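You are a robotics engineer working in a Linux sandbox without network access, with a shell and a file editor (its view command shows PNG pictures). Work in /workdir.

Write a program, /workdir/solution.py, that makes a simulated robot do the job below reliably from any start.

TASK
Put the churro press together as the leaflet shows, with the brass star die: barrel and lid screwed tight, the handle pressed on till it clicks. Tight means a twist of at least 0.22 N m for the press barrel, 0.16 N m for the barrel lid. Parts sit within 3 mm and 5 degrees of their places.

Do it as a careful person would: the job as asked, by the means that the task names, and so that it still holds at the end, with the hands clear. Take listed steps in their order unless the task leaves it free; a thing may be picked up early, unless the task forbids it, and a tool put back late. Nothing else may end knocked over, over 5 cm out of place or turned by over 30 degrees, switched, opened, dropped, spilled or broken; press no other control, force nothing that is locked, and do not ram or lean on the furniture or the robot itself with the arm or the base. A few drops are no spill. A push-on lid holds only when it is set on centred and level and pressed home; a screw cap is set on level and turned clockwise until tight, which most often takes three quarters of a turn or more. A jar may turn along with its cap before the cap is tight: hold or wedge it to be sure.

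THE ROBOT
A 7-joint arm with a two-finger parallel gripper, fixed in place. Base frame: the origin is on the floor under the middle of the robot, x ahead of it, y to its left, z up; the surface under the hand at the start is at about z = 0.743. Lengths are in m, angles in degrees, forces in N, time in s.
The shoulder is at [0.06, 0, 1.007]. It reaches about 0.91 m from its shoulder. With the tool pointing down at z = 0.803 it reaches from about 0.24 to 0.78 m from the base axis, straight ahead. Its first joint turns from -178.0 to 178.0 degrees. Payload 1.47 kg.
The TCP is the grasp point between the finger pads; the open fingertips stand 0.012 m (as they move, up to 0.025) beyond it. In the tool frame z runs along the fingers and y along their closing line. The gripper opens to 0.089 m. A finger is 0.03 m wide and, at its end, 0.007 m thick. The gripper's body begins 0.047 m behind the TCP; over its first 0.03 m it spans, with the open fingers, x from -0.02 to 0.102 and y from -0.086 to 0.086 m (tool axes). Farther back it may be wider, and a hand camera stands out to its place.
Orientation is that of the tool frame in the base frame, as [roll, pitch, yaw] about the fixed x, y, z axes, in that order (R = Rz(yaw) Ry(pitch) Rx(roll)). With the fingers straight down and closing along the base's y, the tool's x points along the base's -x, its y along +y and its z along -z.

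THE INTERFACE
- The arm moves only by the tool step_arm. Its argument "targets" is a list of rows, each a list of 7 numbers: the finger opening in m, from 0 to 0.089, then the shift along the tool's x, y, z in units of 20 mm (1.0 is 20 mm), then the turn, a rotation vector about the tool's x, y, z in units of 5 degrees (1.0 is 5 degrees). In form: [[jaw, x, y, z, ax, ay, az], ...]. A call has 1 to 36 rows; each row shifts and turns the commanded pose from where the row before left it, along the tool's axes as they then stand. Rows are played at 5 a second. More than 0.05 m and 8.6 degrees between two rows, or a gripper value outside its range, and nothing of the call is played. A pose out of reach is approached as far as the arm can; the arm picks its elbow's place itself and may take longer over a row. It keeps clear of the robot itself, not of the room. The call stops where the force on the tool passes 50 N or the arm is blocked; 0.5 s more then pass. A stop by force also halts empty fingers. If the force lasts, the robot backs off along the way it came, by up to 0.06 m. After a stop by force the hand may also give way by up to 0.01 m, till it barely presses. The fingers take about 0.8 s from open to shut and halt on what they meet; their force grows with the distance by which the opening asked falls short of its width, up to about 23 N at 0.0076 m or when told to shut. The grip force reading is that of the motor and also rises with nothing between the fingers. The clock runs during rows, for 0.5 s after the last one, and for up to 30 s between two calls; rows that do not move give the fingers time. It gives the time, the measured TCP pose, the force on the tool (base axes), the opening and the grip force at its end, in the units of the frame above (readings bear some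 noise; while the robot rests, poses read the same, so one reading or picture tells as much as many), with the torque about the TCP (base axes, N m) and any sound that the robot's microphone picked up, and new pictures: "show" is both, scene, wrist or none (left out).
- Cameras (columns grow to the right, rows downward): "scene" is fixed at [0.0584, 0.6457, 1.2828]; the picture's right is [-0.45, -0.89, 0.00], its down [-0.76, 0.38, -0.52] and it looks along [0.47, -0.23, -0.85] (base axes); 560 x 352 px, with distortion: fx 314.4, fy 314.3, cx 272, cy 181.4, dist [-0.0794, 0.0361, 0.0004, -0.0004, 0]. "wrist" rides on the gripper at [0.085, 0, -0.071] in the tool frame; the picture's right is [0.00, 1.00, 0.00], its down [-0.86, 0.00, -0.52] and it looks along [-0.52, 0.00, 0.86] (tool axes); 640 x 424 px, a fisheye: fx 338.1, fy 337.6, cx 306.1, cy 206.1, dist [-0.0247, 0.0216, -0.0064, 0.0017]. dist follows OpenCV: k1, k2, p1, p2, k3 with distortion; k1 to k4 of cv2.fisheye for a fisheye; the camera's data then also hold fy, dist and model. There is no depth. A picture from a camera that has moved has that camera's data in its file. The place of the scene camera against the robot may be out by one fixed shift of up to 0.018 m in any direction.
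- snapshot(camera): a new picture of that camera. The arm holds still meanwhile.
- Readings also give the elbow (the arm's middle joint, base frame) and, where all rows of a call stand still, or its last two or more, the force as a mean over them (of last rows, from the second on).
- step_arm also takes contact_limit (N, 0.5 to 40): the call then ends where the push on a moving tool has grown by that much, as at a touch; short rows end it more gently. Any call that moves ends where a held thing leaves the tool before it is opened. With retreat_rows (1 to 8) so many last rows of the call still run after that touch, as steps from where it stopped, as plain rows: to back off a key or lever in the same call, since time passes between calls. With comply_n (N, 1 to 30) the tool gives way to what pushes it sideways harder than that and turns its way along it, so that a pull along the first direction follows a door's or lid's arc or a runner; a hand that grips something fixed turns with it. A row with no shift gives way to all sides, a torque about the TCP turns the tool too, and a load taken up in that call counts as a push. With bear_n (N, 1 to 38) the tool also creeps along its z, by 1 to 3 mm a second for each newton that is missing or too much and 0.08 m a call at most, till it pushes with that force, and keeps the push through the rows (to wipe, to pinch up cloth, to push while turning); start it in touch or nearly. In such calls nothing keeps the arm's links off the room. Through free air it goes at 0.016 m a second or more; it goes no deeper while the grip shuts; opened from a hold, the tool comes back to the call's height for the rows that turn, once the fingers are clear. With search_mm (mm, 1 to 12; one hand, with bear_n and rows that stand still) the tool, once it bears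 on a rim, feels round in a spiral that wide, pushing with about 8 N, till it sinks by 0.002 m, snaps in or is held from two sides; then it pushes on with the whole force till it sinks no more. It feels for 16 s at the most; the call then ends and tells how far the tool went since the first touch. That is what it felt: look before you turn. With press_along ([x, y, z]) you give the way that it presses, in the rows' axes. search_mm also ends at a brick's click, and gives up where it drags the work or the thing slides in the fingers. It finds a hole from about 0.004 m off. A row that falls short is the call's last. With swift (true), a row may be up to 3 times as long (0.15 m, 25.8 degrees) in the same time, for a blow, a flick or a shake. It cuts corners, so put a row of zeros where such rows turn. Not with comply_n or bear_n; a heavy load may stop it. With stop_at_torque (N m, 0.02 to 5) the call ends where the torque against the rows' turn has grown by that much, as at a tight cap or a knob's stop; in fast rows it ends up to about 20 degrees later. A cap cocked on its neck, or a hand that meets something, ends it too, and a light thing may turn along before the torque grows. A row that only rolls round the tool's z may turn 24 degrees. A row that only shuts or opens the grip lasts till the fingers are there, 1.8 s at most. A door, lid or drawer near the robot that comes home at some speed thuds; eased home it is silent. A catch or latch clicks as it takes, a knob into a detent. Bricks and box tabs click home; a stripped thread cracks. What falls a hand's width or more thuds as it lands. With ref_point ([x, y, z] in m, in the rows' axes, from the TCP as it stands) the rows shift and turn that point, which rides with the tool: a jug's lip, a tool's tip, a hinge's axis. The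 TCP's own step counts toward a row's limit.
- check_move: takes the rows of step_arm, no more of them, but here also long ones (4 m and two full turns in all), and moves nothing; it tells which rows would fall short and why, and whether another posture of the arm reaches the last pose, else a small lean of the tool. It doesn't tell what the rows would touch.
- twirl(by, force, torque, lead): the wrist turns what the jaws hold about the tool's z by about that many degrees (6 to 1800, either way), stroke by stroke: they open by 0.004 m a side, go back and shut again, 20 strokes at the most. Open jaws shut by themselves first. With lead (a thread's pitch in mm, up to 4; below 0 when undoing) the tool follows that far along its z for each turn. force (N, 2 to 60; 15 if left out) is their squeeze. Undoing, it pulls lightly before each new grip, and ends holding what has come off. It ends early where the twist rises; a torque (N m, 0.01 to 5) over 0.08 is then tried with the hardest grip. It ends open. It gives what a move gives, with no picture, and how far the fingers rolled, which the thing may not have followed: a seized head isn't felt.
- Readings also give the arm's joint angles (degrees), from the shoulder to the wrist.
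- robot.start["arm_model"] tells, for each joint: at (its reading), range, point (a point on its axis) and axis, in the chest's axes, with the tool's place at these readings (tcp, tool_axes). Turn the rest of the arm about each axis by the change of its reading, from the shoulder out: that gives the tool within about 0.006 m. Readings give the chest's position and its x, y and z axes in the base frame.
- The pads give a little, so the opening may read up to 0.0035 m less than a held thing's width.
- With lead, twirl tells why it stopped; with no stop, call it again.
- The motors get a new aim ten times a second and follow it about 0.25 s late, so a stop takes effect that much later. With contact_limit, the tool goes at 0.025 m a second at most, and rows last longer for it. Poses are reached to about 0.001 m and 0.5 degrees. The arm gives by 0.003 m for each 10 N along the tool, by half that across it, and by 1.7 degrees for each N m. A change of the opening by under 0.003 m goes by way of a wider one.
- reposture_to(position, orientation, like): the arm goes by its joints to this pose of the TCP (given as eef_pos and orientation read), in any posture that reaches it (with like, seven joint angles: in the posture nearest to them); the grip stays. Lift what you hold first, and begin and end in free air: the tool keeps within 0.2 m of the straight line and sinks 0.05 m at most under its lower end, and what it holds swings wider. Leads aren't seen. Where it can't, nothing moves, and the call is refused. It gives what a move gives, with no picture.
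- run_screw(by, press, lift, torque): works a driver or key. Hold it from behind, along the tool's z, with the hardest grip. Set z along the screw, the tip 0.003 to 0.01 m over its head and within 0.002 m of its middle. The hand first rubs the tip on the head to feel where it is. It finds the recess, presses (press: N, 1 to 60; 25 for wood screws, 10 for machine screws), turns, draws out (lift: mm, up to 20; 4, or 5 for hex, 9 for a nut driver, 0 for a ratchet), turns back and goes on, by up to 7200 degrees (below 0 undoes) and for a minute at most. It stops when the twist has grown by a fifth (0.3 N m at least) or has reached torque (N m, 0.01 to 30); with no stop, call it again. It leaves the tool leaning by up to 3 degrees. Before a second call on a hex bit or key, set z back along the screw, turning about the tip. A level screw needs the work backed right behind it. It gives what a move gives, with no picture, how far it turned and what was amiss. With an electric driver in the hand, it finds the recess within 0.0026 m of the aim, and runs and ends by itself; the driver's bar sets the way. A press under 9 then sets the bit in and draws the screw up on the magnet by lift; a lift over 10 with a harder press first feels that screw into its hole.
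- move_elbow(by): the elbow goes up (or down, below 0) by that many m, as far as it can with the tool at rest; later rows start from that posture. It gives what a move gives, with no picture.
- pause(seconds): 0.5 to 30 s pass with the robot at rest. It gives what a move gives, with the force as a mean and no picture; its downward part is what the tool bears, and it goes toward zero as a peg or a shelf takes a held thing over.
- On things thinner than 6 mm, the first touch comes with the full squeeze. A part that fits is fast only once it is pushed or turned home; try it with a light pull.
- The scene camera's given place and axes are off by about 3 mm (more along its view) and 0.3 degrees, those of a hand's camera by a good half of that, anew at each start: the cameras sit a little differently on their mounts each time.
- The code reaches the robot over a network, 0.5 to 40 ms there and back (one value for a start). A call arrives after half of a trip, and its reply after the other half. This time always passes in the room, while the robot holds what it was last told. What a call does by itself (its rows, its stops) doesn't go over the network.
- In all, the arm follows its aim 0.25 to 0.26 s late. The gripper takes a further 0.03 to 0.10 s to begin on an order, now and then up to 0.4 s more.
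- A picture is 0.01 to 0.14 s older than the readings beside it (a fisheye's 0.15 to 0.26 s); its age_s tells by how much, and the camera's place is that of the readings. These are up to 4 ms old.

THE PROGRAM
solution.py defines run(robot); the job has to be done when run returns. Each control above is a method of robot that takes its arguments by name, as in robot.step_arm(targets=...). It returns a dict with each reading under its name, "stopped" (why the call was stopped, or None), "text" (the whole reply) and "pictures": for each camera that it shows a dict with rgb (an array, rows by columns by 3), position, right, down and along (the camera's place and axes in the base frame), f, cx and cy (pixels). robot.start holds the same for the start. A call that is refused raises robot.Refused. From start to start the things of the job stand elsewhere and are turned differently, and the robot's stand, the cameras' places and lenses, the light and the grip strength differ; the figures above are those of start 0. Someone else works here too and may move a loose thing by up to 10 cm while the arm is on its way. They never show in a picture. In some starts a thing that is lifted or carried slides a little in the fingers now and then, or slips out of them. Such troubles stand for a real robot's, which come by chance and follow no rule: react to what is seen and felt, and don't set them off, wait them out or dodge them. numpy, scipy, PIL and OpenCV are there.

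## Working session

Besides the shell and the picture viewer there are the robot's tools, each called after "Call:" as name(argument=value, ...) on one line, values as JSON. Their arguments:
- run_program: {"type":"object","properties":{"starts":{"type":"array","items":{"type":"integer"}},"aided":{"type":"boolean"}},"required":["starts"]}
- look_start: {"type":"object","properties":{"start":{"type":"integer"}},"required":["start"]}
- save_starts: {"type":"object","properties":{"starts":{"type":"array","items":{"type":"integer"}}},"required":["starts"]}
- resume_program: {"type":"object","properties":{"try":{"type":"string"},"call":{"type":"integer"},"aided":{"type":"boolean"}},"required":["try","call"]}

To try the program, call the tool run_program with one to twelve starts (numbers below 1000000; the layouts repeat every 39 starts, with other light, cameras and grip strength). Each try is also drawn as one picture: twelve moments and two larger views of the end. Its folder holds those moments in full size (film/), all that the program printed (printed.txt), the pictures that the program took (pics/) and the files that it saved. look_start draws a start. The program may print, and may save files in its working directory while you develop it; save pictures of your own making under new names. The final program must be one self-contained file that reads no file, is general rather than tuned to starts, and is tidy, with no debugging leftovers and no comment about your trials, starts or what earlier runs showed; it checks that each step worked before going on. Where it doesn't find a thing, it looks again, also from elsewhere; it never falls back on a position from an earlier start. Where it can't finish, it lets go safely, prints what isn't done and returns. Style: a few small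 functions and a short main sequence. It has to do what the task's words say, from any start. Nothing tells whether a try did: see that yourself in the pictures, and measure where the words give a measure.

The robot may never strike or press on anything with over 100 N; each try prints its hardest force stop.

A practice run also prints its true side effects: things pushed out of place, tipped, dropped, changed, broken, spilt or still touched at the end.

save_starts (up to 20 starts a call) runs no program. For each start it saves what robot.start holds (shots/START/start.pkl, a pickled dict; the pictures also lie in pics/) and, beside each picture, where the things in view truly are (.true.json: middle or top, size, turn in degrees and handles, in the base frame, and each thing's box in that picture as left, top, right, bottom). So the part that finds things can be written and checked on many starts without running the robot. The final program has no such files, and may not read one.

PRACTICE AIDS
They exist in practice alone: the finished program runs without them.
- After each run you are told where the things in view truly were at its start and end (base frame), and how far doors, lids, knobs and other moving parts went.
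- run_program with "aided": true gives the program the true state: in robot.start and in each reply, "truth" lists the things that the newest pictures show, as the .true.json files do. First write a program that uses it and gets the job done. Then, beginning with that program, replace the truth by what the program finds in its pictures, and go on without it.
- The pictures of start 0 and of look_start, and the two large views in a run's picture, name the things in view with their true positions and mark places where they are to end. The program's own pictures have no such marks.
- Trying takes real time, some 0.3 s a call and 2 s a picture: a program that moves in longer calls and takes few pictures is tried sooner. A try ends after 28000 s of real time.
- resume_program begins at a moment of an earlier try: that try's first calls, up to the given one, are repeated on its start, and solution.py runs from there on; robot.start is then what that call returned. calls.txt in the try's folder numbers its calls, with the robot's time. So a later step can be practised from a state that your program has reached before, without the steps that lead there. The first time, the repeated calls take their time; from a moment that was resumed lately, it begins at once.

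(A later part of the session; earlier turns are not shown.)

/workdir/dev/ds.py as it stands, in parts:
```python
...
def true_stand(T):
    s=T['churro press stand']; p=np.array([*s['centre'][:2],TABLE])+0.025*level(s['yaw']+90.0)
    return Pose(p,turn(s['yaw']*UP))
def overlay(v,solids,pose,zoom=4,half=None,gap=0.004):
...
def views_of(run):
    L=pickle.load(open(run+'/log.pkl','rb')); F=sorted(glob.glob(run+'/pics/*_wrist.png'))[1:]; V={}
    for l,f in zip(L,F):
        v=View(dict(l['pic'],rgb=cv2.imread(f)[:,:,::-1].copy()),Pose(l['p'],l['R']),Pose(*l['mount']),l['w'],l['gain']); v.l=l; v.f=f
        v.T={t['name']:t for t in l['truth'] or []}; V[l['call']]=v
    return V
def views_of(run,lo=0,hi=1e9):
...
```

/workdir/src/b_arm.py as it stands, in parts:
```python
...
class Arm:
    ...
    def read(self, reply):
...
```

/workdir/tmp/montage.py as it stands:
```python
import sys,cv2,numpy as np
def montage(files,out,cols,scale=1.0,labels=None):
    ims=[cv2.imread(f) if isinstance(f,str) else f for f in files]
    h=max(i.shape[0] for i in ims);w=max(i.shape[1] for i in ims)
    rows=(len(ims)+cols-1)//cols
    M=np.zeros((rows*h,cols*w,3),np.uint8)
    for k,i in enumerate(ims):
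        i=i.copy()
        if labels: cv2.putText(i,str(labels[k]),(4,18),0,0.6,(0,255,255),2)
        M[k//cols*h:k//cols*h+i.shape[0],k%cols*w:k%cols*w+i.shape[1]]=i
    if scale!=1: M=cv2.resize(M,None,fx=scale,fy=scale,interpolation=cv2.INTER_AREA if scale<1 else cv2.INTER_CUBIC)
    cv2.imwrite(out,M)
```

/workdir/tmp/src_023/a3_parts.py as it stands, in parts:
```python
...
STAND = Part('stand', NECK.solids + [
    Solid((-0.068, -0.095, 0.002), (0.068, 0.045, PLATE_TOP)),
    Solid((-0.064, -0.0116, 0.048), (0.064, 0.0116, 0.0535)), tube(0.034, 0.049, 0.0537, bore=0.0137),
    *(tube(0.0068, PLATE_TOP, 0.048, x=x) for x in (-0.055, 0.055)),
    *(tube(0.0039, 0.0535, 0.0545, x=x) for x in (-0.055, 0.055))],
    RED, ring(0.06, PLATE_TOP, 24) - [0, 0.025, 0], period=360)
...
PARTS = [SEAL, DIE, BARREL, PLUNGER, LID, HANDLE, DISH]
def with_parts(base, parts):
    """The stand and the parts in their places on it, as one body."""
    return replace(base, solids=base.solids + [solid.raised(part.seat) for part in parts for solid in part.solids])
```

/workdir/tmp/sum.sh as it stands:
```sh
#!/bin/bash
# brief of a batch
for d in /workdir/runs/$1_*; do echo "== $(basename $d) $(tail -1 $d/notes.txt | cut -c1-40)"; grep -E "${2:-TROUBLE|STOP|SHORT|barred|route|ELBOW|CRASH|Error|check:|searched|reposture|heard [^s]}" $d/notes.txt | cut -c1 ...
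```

Call:
run_program(starts=[1,2,5,7,8,9,10,11,12,14,15,16], aided=true)

```text
start 1: the program ran to its end; ended at 1802 s after 1080 calls; force stops 0; side effects: none; picture: runs/024_start1/film.png
truly, at the start (base frame, m): churro press stand middle [0.389, 0.378, 0.776], turned 148.0 degrees; barrel seal middle [0.484, 0.259, 0.753], turned -45.0 degrees; star die middle [0.303, 0.598, 0.759], turned 177.0 degrees; press plunger middle [0.5, 0.585, 0.809], turned -20.0 degrees; drip dish middle [0.537, 0.198, 0.751], turned -50.0 degrees; press barrel middle [0.329, 0.696, 0.797], turned 116.0 degrees; barrel lid middle [0.554, 0.44, 0.754], turned -99.0 degrees; wooden handle middle [0.439, 0.197, 0.753], turned 151.0 degrees; round die middle [0.303, 0.459, 0.763], turned -45.0 degrees; scourer pack middle [0.13, 0.59, 0.757], turned 48.0 degrees; descaler tub middle [0.209, 0.673, 0.76], turned -39.0 degrees; tablet pack middle [0.063, 0.65, 0.758], turned 43.0 degrees; test strip pack middle [0.148, 0.735, 0.752], turned 46.0 degrees
truly, at the end (base frame, m): churro press stand middle [0.389, 0.377, 0.776], turned 148.0 degrees; barrel seal middle [0.376, 0.356, 0.799], turned -43.0 degrees; drip dish middle [0.376, 0.356, 0.763], turned 11.0 degrees; press barrel middle [0.376, 0.356, 0.856], turned 107.0 degrees; barrel lid middle [0.376, 0.356, 0.915], turned -90.0 degrees; wooden handle middle [0.376, 0.356, 0.948], turned 148.0 degrees; round die middle [0.303, 0.459, 0.763], turned -45.0 degrees
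truly, parts that move: brown carton right wall turns from 90 (shut) to 0 (open) degrees: 2 at the start, 2 to 2 on the way, 2 at the end; brown carton right top flap turns from 90 (shut) to 0 (open) degrees: -0 at the start, -0 to -0 on the way, -0 at the end
left to do: []

start 2: the program ran to its end; ended at 1225 s after 876 calls; force stops 0; side effects: none; picture: runs/024_start2/film.png
truly, at the start (base frame, m): churro press stand middle [0.536, 0.048, 0.776], turned -87.0 degrees; barrel seal middle [0.375, -0.083, 0.753], turned -94.0 degrees; star die middle [0.601, 0.278, 0.759], turned 150.0 degrees; press plunger middle [0.548, 0.196, 0.809], turned -12.0 degrees; drip dish middle [0.341, -0.197, 0.751], turned -112.0 degrees; press barrel middle [0.599, -0.105, 0.798], turned 7.0 degrees; barrel lid middle [0.337, 0.002, 0.754], turned 96.0 degrees; wooden handle middle [0.499, -0.149, 0.753], turned -113.0 degrees; round die middle [0.389, 0.16, 0.763], turned -90.0 degrees; churro press leaflet middle [0.806, 0.043, 0.873], turned -91.0 degrees; descaler tub middle [0.474, 0.378, 0.76], turned -84.0 degrees
truly, at the end (base frame, m): churro press stand middle [0.536, 0.048, 0.776], turned -88.0 degrees; barrel seal middle [0.56, 0.05, 0.799], turned -128.0 degrees; drip dish middle [0.561, 0.05, 0.763], turned -106.0 degrees; press barrel middle [0.561, 0.049, 0.856], turned -2.0 degrees; barrel lid middle [0.561, 0.049, 0.915], turned 101.0 degrees; wooden handle middle [0.561, 0.049, 0.948], turned -87.0 degrees; churro press leaflet middle [0.806, 0.043, 0.873], turned -91.0 degrees; round die middle [0.389, 0.16, 0.763], turned -90.0 degrees; descaler tub middle [0.474, 0.378, 0.76], turned -84.0 degrees
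truly, parts that move: brown carton right top flap turns from 90 (shut) to 0 (open) degrees: -0 at the start, -0 to -0 on the way, -0 at the end; brown carton right wall turns from 90 (shut) to 0 (open) degrees: 2 at the start, 2 to 2 on the way, 2 at the end; brown carton right bottom flap turns from 90 (shut) to 0 (open) degrees: -0 at the start, -0 to -0 on the way, -0 at the end; brown carton back top flap turns from 90 (shut) to 0 (open) degrees: 0 at the start, 0 to 0 on the way, 0 at the end
left to do: []

start 5: the program ran to its end; ended at 975 s after 643 calls; force stops 0; side effects: none; picture: runs/024_start5/film.png
truly, at the start (base frame, m): churro press stand middle [0.366, 0.494, 0.776], turned -56.0 degrees; barrel seal middle [0.419, 0.268, 0.745], turned -22.0 degrees; star die middle [0.234, 0.276, 0.759], turned -168.0 degrees; press plunger middle [0.165, 0.704, 0.806], turned -70.0 degrees; drip dish middle [0.549, 0.325, 0.751], turned -51.0 degrees; press barrel middle [0.165, 0.347, 0.798], turned -57.0 degrees; barrel lid middle [0.347, 0.161, 0.754], turned -130.0 degrees; wooden handle middle [0.506, 0.427, 0.753], turned -36.0 degrees; round die middle [0.162, 0.459, 0.763], turned -45.0 degrees; scourer pack middle [-0.011, 0.59, 0.757], turned 48.0 degrees; descaler tub middle [0.068, 0.673, 0.76], turned -39.0 degrees; tablet pack middle [-0.078, 0.65, 0.758], turned 43.0 degrees
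truly, at the end (base frame, m): churro press stand middle [0.366, 0.494, 0.776], turned -57.0 degrees; barrel seal middle [0.386, 0.508, 0.799], turned -25.0 degrees; drip dish middle [0.386, 0.509, 0.763], turned 111.0 degrees; press barrel middle [0.387, 0.508, 0.856], turned -71.0 degrees; barrel lid middle [0.387, 0.508, 0.915], turned -127.0 degrees; wooden handle middle [0.386, 0.507, 0.948], turned -57.0 degrees; churro press leaflet middle [0.552, 0.653, 0.873], turned -47.0 degrees; round die middle [0.162, 0.459, 0.763], turned -45.0 degrees
truly, parts that move: brown carton back top flap turns from 90 (shut) to 0 (open) degrees: 0 at the start, 0 to 0 on the way, 0 at the end; brown carton back wall turns from 90 (shut) to 0 (open) degrees: 178 at the start, 178 to 178 on the way, 178 at the end; brown carton right top flap turns from 90 (shut) to 0 (open) degrees: -0 at the start, -0 to -0 on the way, -0 at the end; brown carton right wall turns from 90 (shut) to 0 (open) degrees: 2 at the start, 2 to 2 on the way, 2 at the end
left to do: []

start 7: the program ran to its end; ended at 911 s after 609 calls; force stops 0; side effects: none; picture: runs/024_start7/film.png
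truly, at the start (base frame, m): churro press stand middle [0.521, -0.228, 0.776], turned 120.0 degrees; barrel seal middle [0.297, -0.231, 0.753], turned -132.0 degrees; star die middle [0.482, 0.053, 0.759], turned -8.0 degrees; press plunger middle [0.611, -0.027, 0.809], turned 30.0 degrees; drip dish middle [0.371, -0.336, 0.751], turned 49.0 degrees; press barrel middle [0.418, -0.019, 0.798], turned -21.0 degrees; barrel lid middle [0.424, -0.461, 0.754], turned -65.0 degrees; wooden handle middle [0.292, -0.415, 0.753], turned 98.0 degrees; round die middle [0.494, -0.056, 0.763], turned -135.0 degrees; churro press leaflet middle [0.75, -0.358, 0.873], turned -134.0 degrees; descaler tub middle [0.709, 0.038, 0.76], turned -129.0 degrees; scourer pack middle [0.625, 0.117, 0.757], turned -42.0 degrees
truly, at the end (base frame, m): churro press stand middle [0.521, -0.228, 0.776], turned 119.0 degrees; barrel seal middle [0.499, -0.24, 0.799], turned -127.0 degrees; drip dish middle [0.498, -0.24, 0.763], turned -67.0 degrees; press barrel middle [0.499, -0.24, 0.856], turned -27.0 degrees; barrel lid middle [0.499, -0.24, 0.915], turned -37.0 degrees; wooden handle middle [0.499, -0.24, 0.948], turned 119.0 degrees; round die middle [0.494, -0.056, 0.763], turned -135.0 degrees; churro press leaflet middle [0.75, -0.358, 0.873], turned -134.0 degrees
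truly, parts that move: brown carton right bottom flap turns from 90 (shut) to 0 (open) degrees: -0 at the start, -0 to -0 on the way, -0 at the end; brown carton right wall turns from 90 (shut) to 0 (open) degrees: 2 at the start, 2 to 2 on the way, 2 at the end; brown carton back bottom flap turns from 90 (shut) to 0 (open) degrees: 0 at the start, 0 to 0 on the way, 0 at the end
left to do: []

start 8: the program ran to its end; ended at 960 s after 645 calls; force stops 0; side effects: none; picture: runs/024_start8/film.png
truly, at the start (base frame, m): churro press stand middle [0.417, 0.485, 0.776], turned -38.0 degrees; barrel seal middle [0.412, 0.308, 0.749], turned -38.0 degrees; star die middle [0.303, 0.413, 0.759], turned 178.0 degrees; press plunger middle [0.297, 0.302, 0.809], turned -129.0 degrees; drip dish middle [0.485, 0.358, 0.751], turned -136.0 degrees; press barrel middle [0.219, 0.622, 0.798], turned -128.0 degrees; barrel lid middle [0.594, 0.333, 0.754], turned 174.0 degrees; wooden handle middle [0.164, 0.422, 0.753], turned -27.0 degrees; round die middle [0.233, 0.459, 0.763], turned -45.0 degrees; short divider middle [0.799, 0.147, 0.77], turned 45.0 degrees
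truly, at the end (base frame, m): churro press stand middle [0.417, 0.485, 0.776], turned -38.0 degrees; barrel seal middle [0.432, 0.506, 0.799], turned -43.0 degrees; drip dish middle [0.433, 0.505, 0.763], turned 111.0 degrees; press barrel middle [0.432, 0.505, 0.856], turned -143.0 degrees; barrel lid middle [0.432, 0.505, 0.915], turned 171.0 degrees; wooden handle middle [0.432, 0.505, 0.948], turned -38.0 degrees; churro press leaflet middle [0.633, 0.649, 0.873], turned -39.0 degrees; round die middle [0.233, 0.459, 0.763], turned -45.0 degrees
truly, parts that move: brown carton right top flap turns from 90 (shut) to 0 (open) degrees: -0 at the start, -0 to -0 on the way, -0 at the end; brown carton right wall turns from 90 (shut) to 0 (open) degrees: 2 at the start, 2 to 2 on the way, 2 at the end; brown carton right bottom flap turns from 90 (shut) to 0 (open) degrees: -0 at the start, -0 to -0 on the way, -0 at the end
left to do: []

start 9: the program ran to its end; ended at 951 s after 636 calls; force stops 0; side effects: none; picture: runs/024_start9/film.png
truly, at the start (base frame, m): churro press stand middle [0.345, 0.598, 0.776], turned -50.0 degrees; barrel seal middle [0.37, 0.425, 0.75], turned -41.0 degrees; star die middle [0.049, 0.663, 0.761], turned 46.0 degrees; press plunger middle [0.263, 0.503, 0.809], turned -165.0 degrees; drip dish middle [0.201, 0.42, 0.751], turned -160.0 degrees; press barrel middle [0.224, 0.776, 0.798], turned 81.0 degrees; barrel lid middle [0.484, 0.532, 0.754], turned -166.0 degrees; wooden handle middle [0.431, 0.329, 0.753], turned 129.0 degrees; round die middle [0.162, 0.6, 0.763], turned -45.0 degrees
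truly, at the end (base frame, m): churro press stand middle [0.332, 0.583, 0.776], turned -53.0 degrees; barrel seal middle [0.352, 0.598, 0.799], turned -40.0 degrees; drip dish middle [0.353, 0.598, 0.763], turned -43.0 degrees; press barrel middle [0.352, 0.598, 0.856], turned 71.0 degrees; barrel lid middle [0.352, 0.598, 0.915], turned -161.0 degrees; wooden handle middle [0.352, 0.599, 0.948], turned 127.0 degrees; round die middle [0.162, 0.6, 0.763], turned -45.0 degrees; churro press leaflet middle [0.507, 0.832, 0.873], turned -48.0 degrees
truly, parts that move: brown carton right bottom flap turns from 90 (shut) to 0 (open) degrees: -0 at the start, -0 to -0 on the way, -0 at the end; brown carton right wall turns from 90 (shut) to 0 (open) degrees: 2 at the start, 2 to 2 on the way, 2 at the end; brown carton back bottom flap turns from 90 (shut) to 0 (open) degrees: 0 at the start, 0 to 0 on the way, 0 at the end; brown carton right top flap turns from 90 (shut) to 0 (open) degrees: -0 at the start, -0 to -0 on the way, -0 at the end
left to do: []

start 10: the program ran to its end; ended at 1043 s after 697 calls; force stops 0; side effects: none; picture: runs/024_start10/film.png
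truly, at the start (base frame, m): churro press stand middle [0.318, 0.538, 0.776], turned -39.0 degrees; barrel seal middle [0.356, 0.347, 0.745], turned -60.0 degrees; star die middle [0.11, 0.765, 0.756], turned 161.0 degrees; press plunger middle [0.152, 0.618, 0.809], turned 173.0 degrees; drip dish middle [0.246, 0.224, 0.75], turned -48.0 degrees; press barrel middle [0.447, 0.438, 0.798], turned -152.0 degrees; barrel lid middle [0.172, 0.476, 0.754], turned 148.0 degrees; wooden handle middle [0.114, 0.394, 0.753], turned 12.0 degrees; round die middle [0.091, 0.53, 0.763], turned -45.0 degrees; scourer pack middle [-0.082, 0.66, 0.757], turned 48.0 degrees; descaler tub middle [-0.003, 0.744, 0.76], turned -39.0 degrees
truly, at the end (base frame, m): churro press stand middle [0.318, 0.538, 0.776], turned -40.0 degrees; barrel seal middle [0.335, 0.557, 0.799], turned -64.0 degrees; press barrel middle [0.334, 0.557, 0.856], turned -168.0 degrees; barrel lid middle [0.334, 0.557, 0.915], turned 143.0 degrees; wooden handle middle [0.334, 0.557, 0.948], turned -40.0 degrees; churro press leaflet middle [0.444, 0.722, 0.873], turned -45.0 degrees; round die middle [0.091, 0.53, 0.763], turned -45.0 degrees
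truly, parts that move: brown carton right wall turns from 90 (shut) to 0 (open) degrees: 2 at the start, 2 to 2 on the way, 2 at the end; brown carton right top flap turns from 90 (shut) to 0 (open) degrees: -0 at the start, -0 to -0 on the way, -0 at the end
left to do: []

start 11: the program ran to its end; ended at 1563 s after 1054 calls; force stops 0; side effects: none; picture: runs/024_start11/film.png
truly, at the start (base frame, m): churro press stand middle [0.54, 0.001, 0.776], turned -169.0 degrees; barrel seal middle [0.382, -0.094, 0.753], turned -92.0 degrees; star die middle [0.596, 0.261, 0.759], turned -92.0 degrees; press plunger middle [0.314, 0.24, 0.809], turned 50.0 degrees; drip dish middle [0.307, -0.188, 0.751], turned 46.0 degrees; press barrel middle [0.474, 0.152, 0.798], turned -165.0 degrees; barrel lid middle [0.338, 0.07, 0.754], turned 174.0 degrees; wooden handle middle [0.468, -0.175, 0.753], turned -132.0 degrees; short divider middle [0.569, -0.461, 0.77], turned 0.0 degrees; short divider middle [0.569, -0.497, 0.77], turned 0.0 degrees; short divider middle [0.569, -0.533, 0.77], turned 0.0 degrees
truly, at the end (base frame, m): churro press stand middle [0.54, 0.001, 0.776], turned -169.0 degrees; barrel seal middle [0.544, -0.024, 0.799], turned -92.0 degrees; drip dish middle [0.544, -0.025, 0.763], turned 47.0 degrees; press barrel middle [0.544, -0.024, 0.856], turned -176.0 degrees; barrel lid middle [0.544, -0.024, 0.915], turned 156.0 degrees; wooden handle middle [0.544, -0.024, 0.948], turned 10.0 degrees; churro press leaflet middle [0.784, 0.065, 0.873], turned -85.0 degrees; round die middle [0.389, 0.16, 0.763], turned -90.0 degrees
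truly, parts that move: brown carton back top flap turns from 90 (shut) to 0 (open) degrees: 0 at the start, 0 to 0 on the way, 0 at the end; brown carton right top flap turns from 90 (shut) to 0 (open) degrees: -0 at the start, -0 to -0 on the way, -0 at the end; brown carton right bottom flap turns from 90 (shut) to 0 (open) degrees: -0 at the start, -0 to -0 on the way, -0 at the end; brown carton right wall turns from 90 (shut) to 0 (open) degrees: 2 at the start, 2 to 2 on the way, 2 at the end
left to do: []

start 12: the program ran to its end; ended at 1712 s after 1201 calls; force stops 0; side effects: none; picture: runs/024_start12/film.png
truly, at the start (base frame, m): churro press stand middle [0.389, 0.5, 0.776], turned -32.0 degrees; barrel seal middle [0.46, 0.297, 0.745], turned -44.0 degrees; star die middle [0.186, 0.397, 0.759], turned -37.0 degrees; press plunger middle [0.293, 0.39, 0.809], turned 152.0 degrees; drip dish middle [0.565, 0.347, 0.751], turned -133.0 degrees; press barrel middle [0.27, 0.662, 0.798], turned -11.0 degrees; barrel lid middle [0.486, 0.394, 0.754], turned -156.0 degrees; wooden handle middle [0.496, 0.183, 0.753], turned 172.0 degrees; round die middle [0.233, 0.459, 0.763], turned -45.0 degrees; scourer pack middle [0.059, 0.59, 0.757], turned 48.0 degrees; descaler tub middle [0.139, 0.673, 0.76], turned -39.0 degrees; tablet pack middle [-0.008, 0.65, 0.758], turned 43.0 degrees; test strip pack middle [0.077, 0.735, 0.752], turned 46.0 degrees
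truly, at the end (base frame, m): churro press stand middle [0.42, 0.536, 0.776], turned -26.0 degrees; barrel seal middle [0.431, 0.559, 0.799], turned -47.0 degrees; press barrel middle [0.431, 0.559, 0.856], turned -21.0 degrees; barrel lid middle [0.431, 0.559, 0.915], turned -133.0 degrees; wooden handle middle [0.431, 0.559, 0.948], turned 155.0 degrees; churro press leaflet middle [0.591, 0.658, 0.873], turned -37.0 degrees; round die middle [0.233, 0.459, 0.763], turned -45.0 degrees
truly, parts that move: brown carton back top flap turns from 90 (shut) to 0 (open) degrees: 0 at the start, 0 to 0 on the way, 0 at the end; brown carton right top flap turns from 90 (shut) to 0 (open) degrees: -0 at the start, -0 to -0 on the way, -0 at the end
left to do: []

start 14: the program ran to its end; ended at 1011 s after 692 calls; force stops 0; side effects: none; picture: runs/024_start14/film.png
truly, at the start (base frame, m): churro press stand middle [0.295, 0.496, 0.776], turned -56.0 degrees; barrel seal middle [0.3, 0.302, 0.753], turned -50.0 degrees; star die middle [0.056, 0.442, 0.759], turned -71.0 degrees; press plunger middle [0.225, 0.635, 0.809], turned -89.0 degrees; drip dish middle [0.165, 0.397, 0.751], turned 111.0 degrees; press barrel middle [0.141, 0.719, 0.797], turned 53.0 degrees; barrel lid middle [0.429, 0.383, 0.754], turned 77.0 degrees; wooden handle middle [0.435, 0.261, 0.753], turned -129.0 degrees; round die middle [0.127, 0.494, 0.763], turned -45.0 degrees; scourer pack middle [-0.047, 0.625, 0.757], turned 48.0 degrees; descaler tub middle [0.033, 0.709, 0.76], turned -39.0 degrees; tablet pack middle [-0.114, 0.685, 0.758], turned 43.0 degrees
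truly, at the end (base frame, m): churro press stand middle [0.273, 0.428, 0.776], turned -56.0 degrees; barrel seal middle [0.294, 0.443, 0.799], turned -53.0 degrees; press barrel middle [0.294, 0.442, 0.856], turned 40.0 degrees; barrel lid middle [0.294, 0.442, 0.915], turned 79.0 degrees; wooden handle middle [0.294, 0.442, 0.948], turned -56.0 degrees; round die middle [0.127, 0.494, 0.763], turned -45.0 degrees; churro press leaflet middle [0.484, 0.691, 0.873], turned -43.0 degrees
truly, parts that move: brown carton right top flap turns from 90 (shut) to 0 (open) degrees: -0 at the start, -0 to -0 on the way, -0 at the end; brown carton right wall turns from 90 (shut) to 0 (open) degrees: 2 at the start, 2 to 2 on the way, 2 at the end
left to do: []

start 15: the program ran to its end; ended at 902 s after 591 calls; force stops 0; side effects: none; picture: runs/024_start15/film.png
truly, at the start (base frame, m): churro press stand middle [0.389, 0.371, 0.776], turned -36.0 degrees; barrel seal middle [0.487, 0.257, 0.753], turned -45.0 degrees; star die middle [0.303, 0.651, 0.759], turned 169.0 degrees; press plunger middle [0.642, 0.376, 0.809], turned -58.0 degrees; drip dish middle [0.53, 0.167, 0.751], turned 83.0 degrees; press barrel middle [0.424, 0.594, 0.798], turned -126.0 degrees; barrel lid middle [0.539, 0.488, 0.754], turned 73.0 degrees; wooden handle middle [0.557, 0.324, 0.753], turned -106.0 degrees; round die middle [0.303, 0.459, 0.763], turned -45.0 degrees; scourer pack middle [0.13, 0.59, 0.757], turned 48.0 degrees; descaler tub middle [0.209, 0.673, 0.76], turned -39.0 degrees; tablet pack middle [0.063, 0.65, 0.758], turned 43.0 degrees; test strip pack middle [0.148, 0.735, 0.752], turned 46.0 degrees
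truly, at the end (base frame, m): churro press stand middle [0.389, 0.371, 0.776], turned -37.0 degrees; barrel seal middle [0.405, 0.391, 0.799], turned -48.0 degrees; drip dish middle [0.404, 0.391, 0.763], turned -173.0 degrees; press barrel middle [0.404, 0.39, 0.856], turned -141.0 degrees; barrel lid middle [0.404, 0.39, 0.915], turned 74.0 degrees; wooden handle middle [0.404, 0.391, 0.948], turned -38.0 degrees; round die middle [0.303, 0.459, 0.763], turned -45.0 degrees
truly, parts that move: brown carton right top flap turns from 90 (shut) to 0 (open) degrees: -0 at the start, -0 to -0 on the way, -0 at the end; brown carton right wall turns from 90 (shut) to 0 (open) degrees: 2 at the start, 2 to 2 on the way, 2 at the end
left to do: []

start 16: the program ran to its end; ended at 1081 s after 746 calls; force stops 0; side effects: none; picture: runs/024_start16/film.png
truly, at the start (base frame, m): churro press stand middle [0.32, 0.481, 0.776], turned -55.0 degrees; barrel seal middle [0.437, 0.195, 0.745], turned -53.0 degrees; star die middle [0.326, 0.303, 0.759], turned -129.0 degrees; press plunger middle [0.225, 0.618, 0.809], turned -37.0 degrees; drip dish middle [0.138, 0.345, 0.751], turned -17.0 degrees; press barrel middle [0.09, 0.429, 0.798], turned -107.0 degrees; barrel lid middle [0.48, 0.377, 0.754], turned 150.0 degrees; wooden handle middle [0.493, 0.252, 0.753], turned 134.0 degrees; round die middle [0.197, 0.424, 0.763], turned -45.0 degrees; scourer pack middle [0.024, 0.554, 0.757], turned 48.0 degrees; descaler tub middle [0.103, 0.638, 0.76], turned -39.0 degrees; tablet pack middle [-0.043, 0.614, 0.758], turned 43.0 degrees; test strip pack middle [0.042, 0.699, 0.752], turned 46.0 degrees; rinse aid bottle middle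 [0.116, 0.767, 0.773], turned -41.0 degrees
truly, at the end (base frame, m): churro press stand middle [0.321, 0.481, 0.776], turned -56.0 degrees; barrel seal middle [0.342, 0.495, 0.799], turned -57.0 degrees; drip dish middle [0.341, 0.496, 0.763], turned -118.0 degrees; press barrel middle [0.342, 0.495, 0.856], turned -121.0 degrees; barrel lid middle [0.342, 0.495, 0.915], turned 161.0 degrees; wooden handle middle [0.342, 0.494, 0.948], turned 123.0 degrees; round die middle [0.197, 0.424, 0.763], turned -45.0 degrees; churro press leaflet middle [0.535, 0.663, 0.873], turned -37.0 degrees; descaler tub middle [0.103, 0.638, 0.76], turned -39.0 degrees
truly, parts that move: brown carton right wall turns from 90 (shut) to 0 (open) degrees: 2 at the start, 2 to 2 on the way, 2 at the end; brown carton right bottom flap turns from 90 (shut) to 0 (open) degrees: -0 at the start, -0 to -0 on the way, -0 at the end; brown carton back bottom flap turns from 90 (shut) to 0 (open) degrees: 0 at the start, 0 to 0 on the way, 0 at the end; brown carton back top flap turns from 90 (shut) to 0 (open) degrees: 0 at the start, 0 to 0 on the way, 0 at the end; brown carton right top flap turns from 90 (shut) to 0 (open) degrees: -0 at the start, -0 to -0 on the way, -0 at the end
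left to do: []
```

```bash
cd /workdir && tmp/sum.sh 024 'TROUBLE|STOP|SHORT|barred|route|ELBOW|CRASH|Error|check:|searched|reposture|heard [^s]|truth' 170 22 | grep -v -E "truth (drip dish|barrel lid|press barrel).*0\.(763|915|856)\] tilt" ; for s in 10 12 14; do grep "inspect drip" runs/024_start$s/notes.txt | tail -1; done
```

```text
== 024_start1 1080 1802s end cpu 508.2
83 111s truth barrel seal [0.377, 0.356, 0.842] -> [0.376, 0.356, 0.799] tilt 0
142 180s truth star die [0.376, 0.356, 0.855] -> [0.377, 0.356, 0.801] tilt 0
202 254s truth press barrel [0.377, 0.356, 0.902] -> [0.376, 0.356, 0.862] tilt 0
314 433s truth press plunger [0.375, 0.356, 1.007] -> [0.376, 0.356, 0.883] tilt 0
363 502s truth barrel lid [0.376, 0.356, 0.991] -> [0.376, 0.356, 0.921] tilt 0
463 669s truth wooden handle [0.376, 0.356, 0.99] -> [0.376, 0.356, 0.948] tilt 0
543 806s route inf
543 806s barred False [64.4, 32.3, -5.6, 89.0, -6.6, 75.6, -58.1]
543 806s route inf
543 806s barred False [64.4, 32.3, -5.6, 89.0, -6.6, 75.6, -58.1]
577 890s TROUBLE the press is not where it was
605 949s TROUBLE the press is not where it was
623 980s TROUBLE the stand is not in sight
639 1000s TROUBLE the stand is not in sight
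655 1019s TROUBLE the stand is not in sight
681 1061s TROUBLE the press is not where it was
699 1089s TROUBLE the stand is not in sight
== 024_start10 697 1043s end cpu 169.2
88 113s truth barrel seal [0.336, 0.558, 0.841] -> [0.334, 0.557, 0.799] tilt 0
136 173s searched star die 0.002645 (-0.1 -0.5 -0.7) row 3: it sank and bears again, or is held from two sides
143 179s truth star die [0.334, 0.557, 0.855] -> [0.334, 0.558, 0.801] tilt 0
208 251s truth press barrel [0.335, 0.559, 0.902] -> [0.334, 0.557, 0.862] tilt 0
347 448s truth press plunger [0.335, 0.558, 1.007] -> [0.335, 0.557, 0.883] tilt 0
407 522s truth barrel lid [0.335, 0.556, 0.99] -> [0.334, 0.557, 0.921] tilt 0
523 701s truth wooden handle [0.334, 0.556, 0.99] -> [0.334, 0.557, 0.948] tilt 0
615 862s ELBOW [140.6, 44.2, -95.0, 123.7, 66.3, 61.5, 67.5]
619 867s TROUBLE the press is not where it was
647 933s ELBOW [142.6, 24.1, -91.2, 120.3, 38.1, 50.2, 16.9]
== 024_start11 1054 1563s end cpu 314.9
86 124s truth barrel seal [0.545, -0.023, 0.844] -> [0.544, -0.024, 0.799] tilt 0
126 173s heard thud
126 173s STOP row 13: the held thing left the tool [0.562, 0.07, 0.884]
126 173s TROUBLE a move fell short: row 13: the held thing left the tool
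132 184s truth star die [0.596, 0.261, 0.759] -> [0.517, 0.214, 0.759] tilt 180
181 260s TROUBLE the star die has to be stood up first
194 286s truth star die [0.517, 0.214, 0.759] -> [0.566, 0.183, 0.76] tilt 66
256 376s truth star die [0.544, -0.024, 0.855] -> [0.544, -0.024, 0.801] tilt 0
321 444s truth press barrel [0.544, -0.024, 0.903] -> [0.544, -0.024, 0.862] tilt 0
532 708s TROUBLE the plunger is not where it was
550 731s TROUBLE the plunger is not in sight
566 758s TROUBLE the plunger is not in sight
582 785s TROUBLE the plunger is not in sight
598 811s TROUBLE the plunger is not in sight
614 838s TROUBLE the plunger is not in sight
630 863s TROUBLE the plunger is not in sight
646 888s TROUBLE the plunger is not in sight
662 912s TROUBLE the plunger is not in sight
726 1010s truth press plunger [0.543, -0.024, 1.007] -> [0.544, -0.025, 0.883] tilt 0
786 1090s truth barrel lid [0.544, -0.025, 0.991] -> [0.544, -0.024, 0.921] tilt 0
== 024_start12 1201 1712s end cpu 282.5
21 29s truth churro press stand [0.389, 0.5, 0.776] -> [0.433, 0.546, 0.776] tilt 0
32 47s TROUBLE the stand is not where it was
92 144s truth churro press stand [0.433, 0.546, 0.776] -> [0.42, 0.536, 0.776] tilt 0
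148 208s truth barrel seal [0.43, 0.559, 0.841] -> [0.43, 0.56, 0.799] tilt 0
214 283s truth star die [0.43, 0.558, 0.855] -> [0.429, 0.559, 0.801] tilt 0
280 354s truth press barrel [0.429, 0.558, 0.903] -> [0.43, 0.559, 0.862] tilt 0
447 559s heard thud
447 559s STOP row 21: the held thing left the tool [0.415, 0.538, 1.083]
447 559s TROUBLE a move fell short: row 21: the held thing left the tool
451 563s truth press plunger [0.293, 0.39, 0.809] -> [0.316, 0.442, 0.763] tilt 104
473 593s TROUBLE the plunger is not where it was let go
528 678s TROUBLE the plunger has to be stood up first
541 701s truth press plunger [0.316, 0.442, 0.763] -> [0.292, 0.372, 0.809] tilt 0
613 795s truth press plunger [0.43, 0.559, 0.985] -> [0.43, 0.558, 0.883] tilt 0
654 845s heard thud
654 845s STOP row 14: the held thing left the tool [0.486, 0.394, 0.979]
654 845s TROUBLE a move fell short: row 14: the held thing left the tool
699 914s STOP row 4: the held thing left the tool [0.485, 0.392, 0.805]
699 914s TROUBLE the lid did not come up with the hand
772 1018s truth barrel lid [0.43, 0.559, 0.969] -> [0.431, 0.559, 0.921] tilt 0
== 024_start14 692 1011s end cpu 171.9
21 30s truth churro press stand [0.295, 0.496, 0.776] -> [0.281, 0.451, 0.776] tilt 0
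26 36s truth churro press stand [0.281, 0.451, 0.776] -> [0.273, 0.428, 0.776] tilt 0
31 46s TROUBLE the stand is not where it was
116 172s truth barrel seal [0.293, 0.442, 0.842] -> [0.293, 0.443, 0.799] tilt 0
181 242s truth star die [0.294, 0.443, 0.855] -> [0.294, 0.443, 0.801] tilt 0
244 315s truth press barrel [0.293, 0.443, 0.902] -> [0.294, 0.442, 0.862] tilt 0
400 516s truth press plunger [0.295, 0.443, 1.006] -> [0.294, 0.442, 0.883] tilt 0
450 582s truth barrel lid [0.294, 0.442, 0.99] -> [0.294, 0.442, 0.921] tilt 0
556 751s truth wooden handle [0.294, 0.442, 0.99] -> [0.294, 0.442, 0.948] tilt 0
612 839s SHORT 0.005301 19.72 [142.7, -47.7, -67.5, 154.9, -87.5, 55.3, -175.4] model roll 6.274 stretch 0
613 842s SHORT 0.004175 3.065 [139.7, -23.1, -71.1, 156.2, -98.8, 32.8, -173.9] model roll 43.43 stretch 0
== 024_start15 591 902s end cpu 148.8
66 99s searched seal 0.001796 (0.5 0.4 0.2) row 3: it sank and bears again, or is held from two sides
73 105s truth barrel seal [0.404, 0.392, 0.843] -> [0.404, 0.391, 0.799] tilt 0
136 175s truth star die [0.404, 0.391, 0.855] -> [0.403, 0.391, 0.801] tilt 0
189 235s truth press barrel [0.403, 0.392, 0.903] -> [0.404, 0.391, 0.862] tilt 0
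307 415s truth press plunger [0.403, 0.391, 1.008] -> [0.403, 0.391, 0.883] tilt 0
355 474s truth barrel lid [0.404, 0.391, 0.992] -> [0.404, 0.391, 0.921] tilt 0
461 641s truth wooden handle [0.405, 0.391, 0.99] -> [0.404, 0.391, 0.948] tilt 0
510 720s ELBOW [119.4, -28.7, -87.3, 156.4, 13.6, 7.6, -135.2]
522 752s ELBOW [144.9, -30.3, -94.4, 172.3, 33.9, -41.8, -123.1]
540 790s ELBOW [-47.9, -41.3, 81.5, 139.9, 71.6, 61.0, 109.0]
545 818s ELBOW [116.4, -30.2, -89.0, 161.4, -14.3, -9.3, -105.7]
== 024_start16 746 1081s end cpu 152.4
87 121s truth barrel seal [0.341, 0.495, 0.842] -> [0.341, 0.495, 0.799] tilt 0
146 191s truth star die [0.341, 0.495, 0.855] -> [0.341, 0.496, 0.801] tilt 0
212 267s truth press barrel [0.341, 0.495, 0.903] -> [0.341, 0.496, 0.862] tilt 0
458 568s truth press plunger [0.341, 0.494, 1.007] -> [0.341, 0.495, 0.883] tilt 0
519 642s truth barrel lid [0.342, 0.495, 0.991] -> [0.341, 0.495, 0.921] tilt 0
615 807s truth wooden handle [0.342, 0.494, 0.99] -> [0.342, 0.494, 0.948] tilt 0
694 961s ELBOW [-44.9, -28.0, 115.1, 113.0, 8.7, 49.0, -81.0]
== 024_start2 876 1225s end cpu 160.4
1 2s ELBOW [90.6, -14.4, -83.8, 112.4, -15.3, 69.9, -167.6]
3 7s reposture [93.6, -21.3, -79.1, 98.8, -21.0, 85.7, -163.1] [0.3, -22.4, 0.2, 108.8, -0.2, 93.6, 0.3]
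90 134s searched seal 0.008767 (0.8 5.6 4.2) None
104 164s searched seal 0.008589 (6.7 10.2 2.7) None
120 196s searched seal 0.01034 (1.7 0.5 2.9) None
136 219s searched seal 0.01301 (0.4 1.3 5.7) None
137 220s TROUBLE the seal would not go in
149 244s truth barrel seal [0.56, 0.049, 0.842] -> [0.473, 0.236, 0.745] tilt 0
218 331s truth barrel seal [0.56, 0.05, 0.84] -> [0.56, 0.05, 0.799] tilt 0
279 399s truth star die [0.559, 0.049, 0.856] -> [0.561, 0.049, 0.801] tilt 0
344 470s truth press barrel [0.561, 0.049, 0.902] -> [0.561, 0.049, 0.862] tilt 0
585 757s truth press plunger [0.562, 0.048, 1.007] -> [0.561, 0.049, 0.883] tilt 0
640 822s truth barrel lid [0.56, 0.048, 0.991] -> [0.561, 0.049, 0.921] tilt 0
743 994s SHORT 0.007884 0.6325 [30.7, 6.8, -26.7, 105.7, 4.0, 69.1, 90.5] model roll 92.63 stretch 0
748 997s truth wooden handle [0.561, 0.048, 0.99] -> [0.561, 0.049, 0.948] tilt 0
816 1108s ELBOW [88.4, -23.3, -93.7, 160.7, -157.8, 28.2, 47.4]
859 1188s ELBOW [88.2, 55.6, -82.3, 106.4, -147.8, -47.4, 61.8]
== 024_start5 643 975s end cpu 169.6
76 115s searched seal 0.0004445 (-0.1 -0.2 0.7) row 3: it sank and bears again, or is held from two sides
83 121s truth barrel seal [0.387, 0.507, 0.841] -> [0.386, 0.509, 0.799] tilt 0
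149 196s truth star die [0.387, 0.508, 0.856] -> [0.387, 0.509, 0.801] tilt 0
206 257s truth press barrel [0.386, 0.507, 0.902] -> [0.387, 0.508, 0.862] tilt 0
322 435s truth press plunger [0.387, 0.509, 1.007] -> [0.387, 0.508, 0.883] tilt 0
334 460s ELBOW [129.2, -24.3, -86.9, 140.5, -42.1, 63.7, -100.4]
384 518s truth barrel lid [0.386, 0.509, 0.992] -> [0.387, 0.508, 0.921] tilt 0
480 678s SHORT 0.008397 0.5 [73.9, 27.9, -23.1, 78.1, 11.8, 76.1, 107.4] model roll 113.5 stretch 0
485 682s truth wooden handle [0.387, 0.507, 0.99] -> [0.386, 0.507, 0.948] tilt 0
567 816s SHORT 0.09351 37.7 [110.1, 12.9, -24.4, 121.2, 125.7, -34.9, -175.9] model roll -64.91 stretch 0
567 816s TROUBLE a move fell short: None
569 821s ELBOW [7.0, 8.1, 90.5, 121.9, 121.3, -54.8, -175.3]
571 828s reposture [8.6, 32.5, 105.9, 112.9, 107.1, -83.3, -175.4] [66.2, -22.5, 1.8, 108.9, 0.8, 93.5, -0.8]
== 024_start7 609 911s end cpu 150.5
88 116s truth barrel seal [0.499, -0.24, 0.842] -> [0.5, -0.24, 0.799] tilt 0
142 180s truth star die [0.501, -0.241, 0.855] -> [0.499, -0.24, 0.801] tilt 0
199 242s truth press barrel [0.499, -0.241, 0.903] -> [0.5, -0.24, 0.862] tilt 0
310 412s truth press plunger [0.499, -0.241, 1.007] -> [0.499, -0.241, 0.883] tilt 0
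362 488s truth barrel lid [0.498, -0.24, 0.99] -> [0.499, -0.24, 0.921] tilt 0
464 651s truth wooden handle [0.499, -0.24, 0.991] -> [0.499, -0.24, 0.948] tilt 0
== 024_start8 645 960s end cpu 130
89 115s truth barrel seal [0.434, 0.504, 0.841] -> [0.432, 0.506, 0.799] tilt 0
143 177s truth star die [0.433, 0.505, 0.855] -> [0.432, 0.504, 0.801] tilt 0
202 246s truth press barrel [0.433, 0.504, 0.903] -> [0.432, 0.505, 0.862] tilt 0
361 466s truth press plunger [0.432, 0.505, 1.007] -> [0.432, 0.505, 0.883] tilt 0
422 541s truth barrel lid [0.433, 0.504, 0.991] -> [0.432, 0.505, 0.921] tilt 0
521 706s truth wooden handle [0.432, 0.505, 0.99] -> [0.432, 0.505, 0.948] tilt 0
== 024_start9 636 951s end cpu 150.1
57 80s truth churro press stand [0.345, 0.598, 0.776] -> [0.332, 0.583, 0.776] tilt 0
109 143s truth barrel seal [0.352, 0.599, 0.842] -> [0.352, 0.598, 0.799] tilt 0
175 217s truth star die [0.352, 0.599, 0.856] -> [0.352, 0.598, 0.801] tilt 0
240 290s truth press barrel [0.352, 0.598, 0.903] -> [0.352, 0.598, 0.862] tilt 0
345 459s truth press plunger [0.353, 0.598, 0.984] -> [0.352, 0.599, 0.883] tilt 0
405 528s truth barrel lid [0.352, 0.599, 0.98] -> [0.352, 0.598, 0.921] tilt 0
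500 692s SHORT 0.00852 0.4472 [70.7, 43.5, -12.4, 55.7, 8.2, 81.1, 112.9] model roll 116.7 stretch 0
502 695s SHORT 0.01123 0.4472 [69.8, 44.9, -12.1, 49.2, 8.2, 86.6, 113.2] model roll 116.7 stretch 0.004517
507 700s truth wooden handle [0.351, 0.598, 0.989] -> [0.352, 0.599, 0.948] tilt 0
686 1008s inspect drip dish 0.3614 [0.3335 0.5578 0.7549 t0.0 y-40.1] err(-0.5 -0.2 0.4) T t0 y84.0
1135 1615s inspect drip dish 0.4661 [0.4317 0.5598 0.7546 t0.0 y-25.3] err(0.7 -0.2 0.1) T t2 y162.0
679 966s inspect drip dish 0.3909 [0.2949 0.4426 0.7542 t0.0 y-55.9] err(-0.1 -0.4 -0.3) T t0 y112.0
```

```bash
cd /workdir && awk '$1>=500' runs/024_start1/notes.txt | grep -v twist | cut -c1-190 | head -70
```

```text
506 742s lowered drip dish 1.115e-05 (-0.4 0.5 0.9) row 3: contact
513 748s truth drip dish [0.418, 0.423, 0.793] -> [0.418, 0.422, 0.763] tilt 0
518 757s press 0.3266 [0.3757 0.3555 0.7430 t0.0 y148.1] err(-0.0 -0.3) y148.0
518 757s inspect drip dish 0.617 [0.4178 0.4224 0.7551 t0.0 y107.8] err(-0.2 0.4 0.6) T t0 y13.0
518 757s push 11 32 (-0.0 -0.1 0.0)
532 793s pushed -0.01558 (0.2 -0.1 -0.3) None [78.4, 41.8, -22.4, 93.8, -13.5, 64.5, 9.3]
538 800s truth drip dish [0.418, 0.422, 0.763] -> [0.385, 0.368, 0.763] tilt 0
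543 806s press 0.441 [0.3763 0.3558 0.7430 t0.0 y147.5] err(0.5 -0.0) y148.0
543 806s inspect drip dish 0.4341 [0.3847 0.3687 0.7544 t0.0 y148.1] err(-0.3 0.7 -0.1) T t0 y12.0
543 806s push 8.645 38 (-0.2 -15.5 -0.5)
543 806s route inf
543 806s barred False [64.4, 32.3, -5.6, 89.0, -6.6, 75.6, -58.1]
543 806s push 8.645 38 (-0.2 -15.5 -0.5)
543 806s route inf
543 806s barred False [64.4, 32.3, -5.6, 89.0, -6.6, 75.6, -58.1]
543 806s push 9.929 44 (-0.2 -15.5 -0.5)
565 864s pushed -0.000338 (0.5 1.3 -0.2) row 7: contact [71.3, 61.3, -23.7, 61.7, -2.7, 97.3, 70.9]
572 882s truth drip dish [0.385, 0.368, 0.763] -> [0.378, 0.356, 0.763] tilt 0
577 890s press 0.2228 [0.3765 0.3553 0.7430 t0.0 y147.5] err(0.8 -0.5) y148.0
577 890s TROUBLE the press is not where it was
595 924s stand 0.3998 [0.3764 0.3561 0.7430 t0.0 y147.9] err(0.6 0.3) y148.0
605 949s press 0.213 [0.3766 0.3553 0.7430 t0.0 y147.5] err(0.9 -0.5) y148.0
605 949s TROUBLE the press is not where it was
623 980s stand 0.01261 [0.6784 0.5142 0.7430 t0.0 y-93.8] err(302.6 158.4) y148.0
623 980s TROUBLE the stand is not in sight
639 1000s stand 0.01348 [0.6765 0.5162 0.7430 t0.0 y-163.9] err(300.7 160.4) y148.0
639 1000s TROUBLE the stand is not in sight
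655 1019s stand 0 [0.7035 0.2718 0.7430 t0.0 y69.6] err(327.7 -84.0) y148.0
655 1019s TROUBLE the stand is not in sight
671 1038s stand 0.3899 [0.3762 0.3563 0.7430 t0.0 y147.9] err(0.5 0.5) y148.0
681 1061s press 0.2011 [0.3765 0.3553 0.7430 t0.0 y147.5] err(0.7 -0.5) y148.0
681 1061s TROUBLE the press is not where it was
699 1089s stand 0.01789 [0.7156 0.4697 0.7430 t0.0 y166.5] err(339.8 113.9) y148.0
699 1089s TROUBLE the stand is not in sight
715 1108s stand 0.01529 [0.6735 0.5189 0.7430 t0.0 y-108.9] err(297.8 163.1) y148.0
715 1108s TROUBLE the stand is not in sight
731 1127s stand 0.01424 [0.3763 0.2563 0.7430 t0.0 y-106.2] err(0.5 -99.5) y148.0
731 1127s TROUBLE the stand is not in sight
747 1147s stand 0.008402 [0.6715 0.5128 0.7430 t0.0 y-168.9] err(295.8 157.0) y148.0
747 1147s TROUBLE the stand is not in sight
763 1167s stand 0.0103 [0.6721 0.5107 0.7430 t0.0 y-101.3] err(296.4 154.9) y148.0
763 1167s TROUBLE the stand is not in sight
779 1187s stand 0.01248 [0.1896 0.6954 0.7430 t0.0 y-78.6] err(-186.2 339.6) y148.0
779 1187s TROUBLE the stand is not in sight
795 1207s stand 0.008986 [0.6691 0.5096 0.7430 t0.0 y-165.6] err(293.3 153.8) y148.0
795 1207s TROUBLE the stand is not in sight
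811 1226s stand 0.3858 [0.3760 0.3564 0.7430 t0.0 y147.9] err(0.3 0.6) y148.0
821 1252s press 0.3942 [0.3751 0.3561 0.7430 t0.0 y148.2] err(-0.6 0.3) y148.0
821 1252s inspect drip dish 0.3232 [0.3788 0.3565 0.7544 t0.0 y147.9] err(0.8 0.5 -0.1) T t0 y10.0
821 1252s push 7.559 44 (-2.9 -2.3 -0.6)
843 1290s pushed 0.0009441 (0.9 1.2 0.0) row 7: contact [19.4, 50.8, 19.1, 80.2, 14.6, 83.8, -66.1]
854 1305s press 0.2703 [0.3758 0.3558 0.7430 t0.0 y147.9] err(0.0 -0.0) y148.0
854 1305s inspect drip dish 0.3432 [0.3752 0.3551 0.7562 t5.0 y148.3] err(-0.5 -0.2 1.6) T t0 y11.0
854 1305s TROUBLE the drip dish does not sit right
872 1339s stand 0.3744 [0.3763 0.3562 0.7430 t0.0 y147.9] err(0.6 0.4) y148.0
882 1361s press 0.2633 [0.3759 0.3555 0.7430 t0.0 y147.8] err(0.1 -0.3) y148.0
882 1361s inspect drip dish 0.3376 [0.3753 0.3552 0.7566 t5.1 y148.3] err(-0.4 -0.1 2.0) T t0 y11.0
882 1361s entry 0 11
892 1395s located drip dish 0.3961 [0.3758 0.3563 0.7546 t0.0 y148.3] err(-0.2 0.3 0.1) T t0 y11.0
892 1395s plan drip dish 52.2 38
892 1395s rescue drip dish 53.5 38
892 1395s route 20.52
897 1436s located drip dish 0.4091 [0.3757 0.3562 0.7549 t0.0 y148.3] err(-0.3 0.2 0.4) T t0 y11.0
906 1448s reached (-0.9 -1.5 37.0)
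918 1462s located drip dish 0.3678 [0.3749 0.3555 0.7564 t4.6 y148.3] err(-0.7 0.0 1.9) T t0 y11.0
918 1462s plan drip dish 47.8 38
918 1462s rescue drip dish 49.6 38
923 1491s located drip dish 0.4152 [0.3760 0.3564 0.7554 t0.0 y148.3] err(-0.0 0.4 0.9) T t0 y11.0
932 1501s reached (0.7 -0.4 34.4)
944 1518s located drip dish 0.4394 [0.3753 0.3570 0.7560 t3.5 y148.3] err(-0.6 0.5 1.4) T t0 y11.0
```

```bash
cd /workdir && awk '$1>=944' runs/024_start1/notes.txt | grep -v twist | cut -c1-190 | head -40; cat > tmp/w1.py <<'EOF'
exec(open('dev/ds.py').read())
V=views_of('024_start1',565,830); print(list(V)[:14])
ims=[]
for c in (572,577,600,605,816,821):
    v=V[c]; st=true_stand(v.T); P=with_parts(STAND,PARTS[:6])
    ims.append(overlay(v,P.solids,st))
ims=[cv2.resize(i,(440,440)) for i in ims]
cv2.imwrite('tmp/o.png',np.vstack([np.hstack(ims[:3]),np.hstack(ims[3:])]))
EOF
python tmp/w1.py
```

```text
944 1518s located drip dish 0.4394 [0.3753 0.3570 0.7560 t3.5 y148.3] err(-0.6 0.5 1.4) T t0 y11.0
944 1518s plan drip dish 49.3 38
944 1518s rescue drip dish 51.1 38
950 1557s located drip dish 0.328 [0.3751 0.3570 0.7562 t3.8 y148.3] err(-0.7 0.5 1.7) T t0 y11.0
959 1567s reached (-0.7 -0.2 24.1)
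972 1591s located drip dish 0.4413 [0.3755 0.3573 0.7554 t3.2 y148.4] err(-0.6 0.9 0.9) T t0 y11.0
972 1591s plan drip dish 55.9 45
972 1591s rescue drip dish 57.6 30
977 1624s located drip dish 0.3101 [0.3755 0.3557 0.7549 t0.0 y148.4] err(-0.5 -0.3 0.4) T t0 y11.0
979 1630s reached (-0.7 0.2 4.6)
981 1632s TROUBLE the drip dish could not be picked up
999 1655s stand 0.0146 [0.6785 0.5133 0.7430 t0.0 y-0.4] err(302.8 157.5) y148.0
999 1655s TROUBLE the stand is not in sight
1015 1673s stand 0.0123 [0.3886 0.2496 0.7430 t0.0 y-120.2] err(12.9 -106.2) y148.0
1015 1673s TROUBLE the stand is not in sight
1031 1692s stand 0.3867 [0.3760 0.3559 0.7430 t0.0 y147.9] err(0.3 0.1) y148.0
1041 1716s press 0.2234 [0.3763 0.3554 0.7430 t0.0 y147.6] err(0.5 -0.4) y148.0
1041 1716s TROUBLE the press is not where it was
1059 1745s stand 0.3772 [0.3759 0.3562 0.7430 t0.0 y148.0] err(0.2 0.4) y148.0
1069 1769s press 0.4031 [0.3747 0.3559 0.7430 t0.0 y148.3] err(-1.0 0.1) y148.0
1069 1769s inspect drip dish 0.3738 [0.3758 0.3561 0.7544 t0.0 y148.5] err(-0.2 0.1 -0.1) T t0 y11.0
1079 1793s press 0.4732 [0.3760 0.3558 0.7430 t0.0 y147.9] err(0.2 -0.0) y148.0
1079 1793s inspect handle 0.3505 [0.3764 0.3557 0.9370 t0.0 y148.2] err(0.4 -0.3 -0.5) T t0 y148.0
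1080 1802s end cpu 508.2
[572, 577, 583, 586, 589, 592, 595, 600, 605, 611, 614, 617, 620, 623]
```

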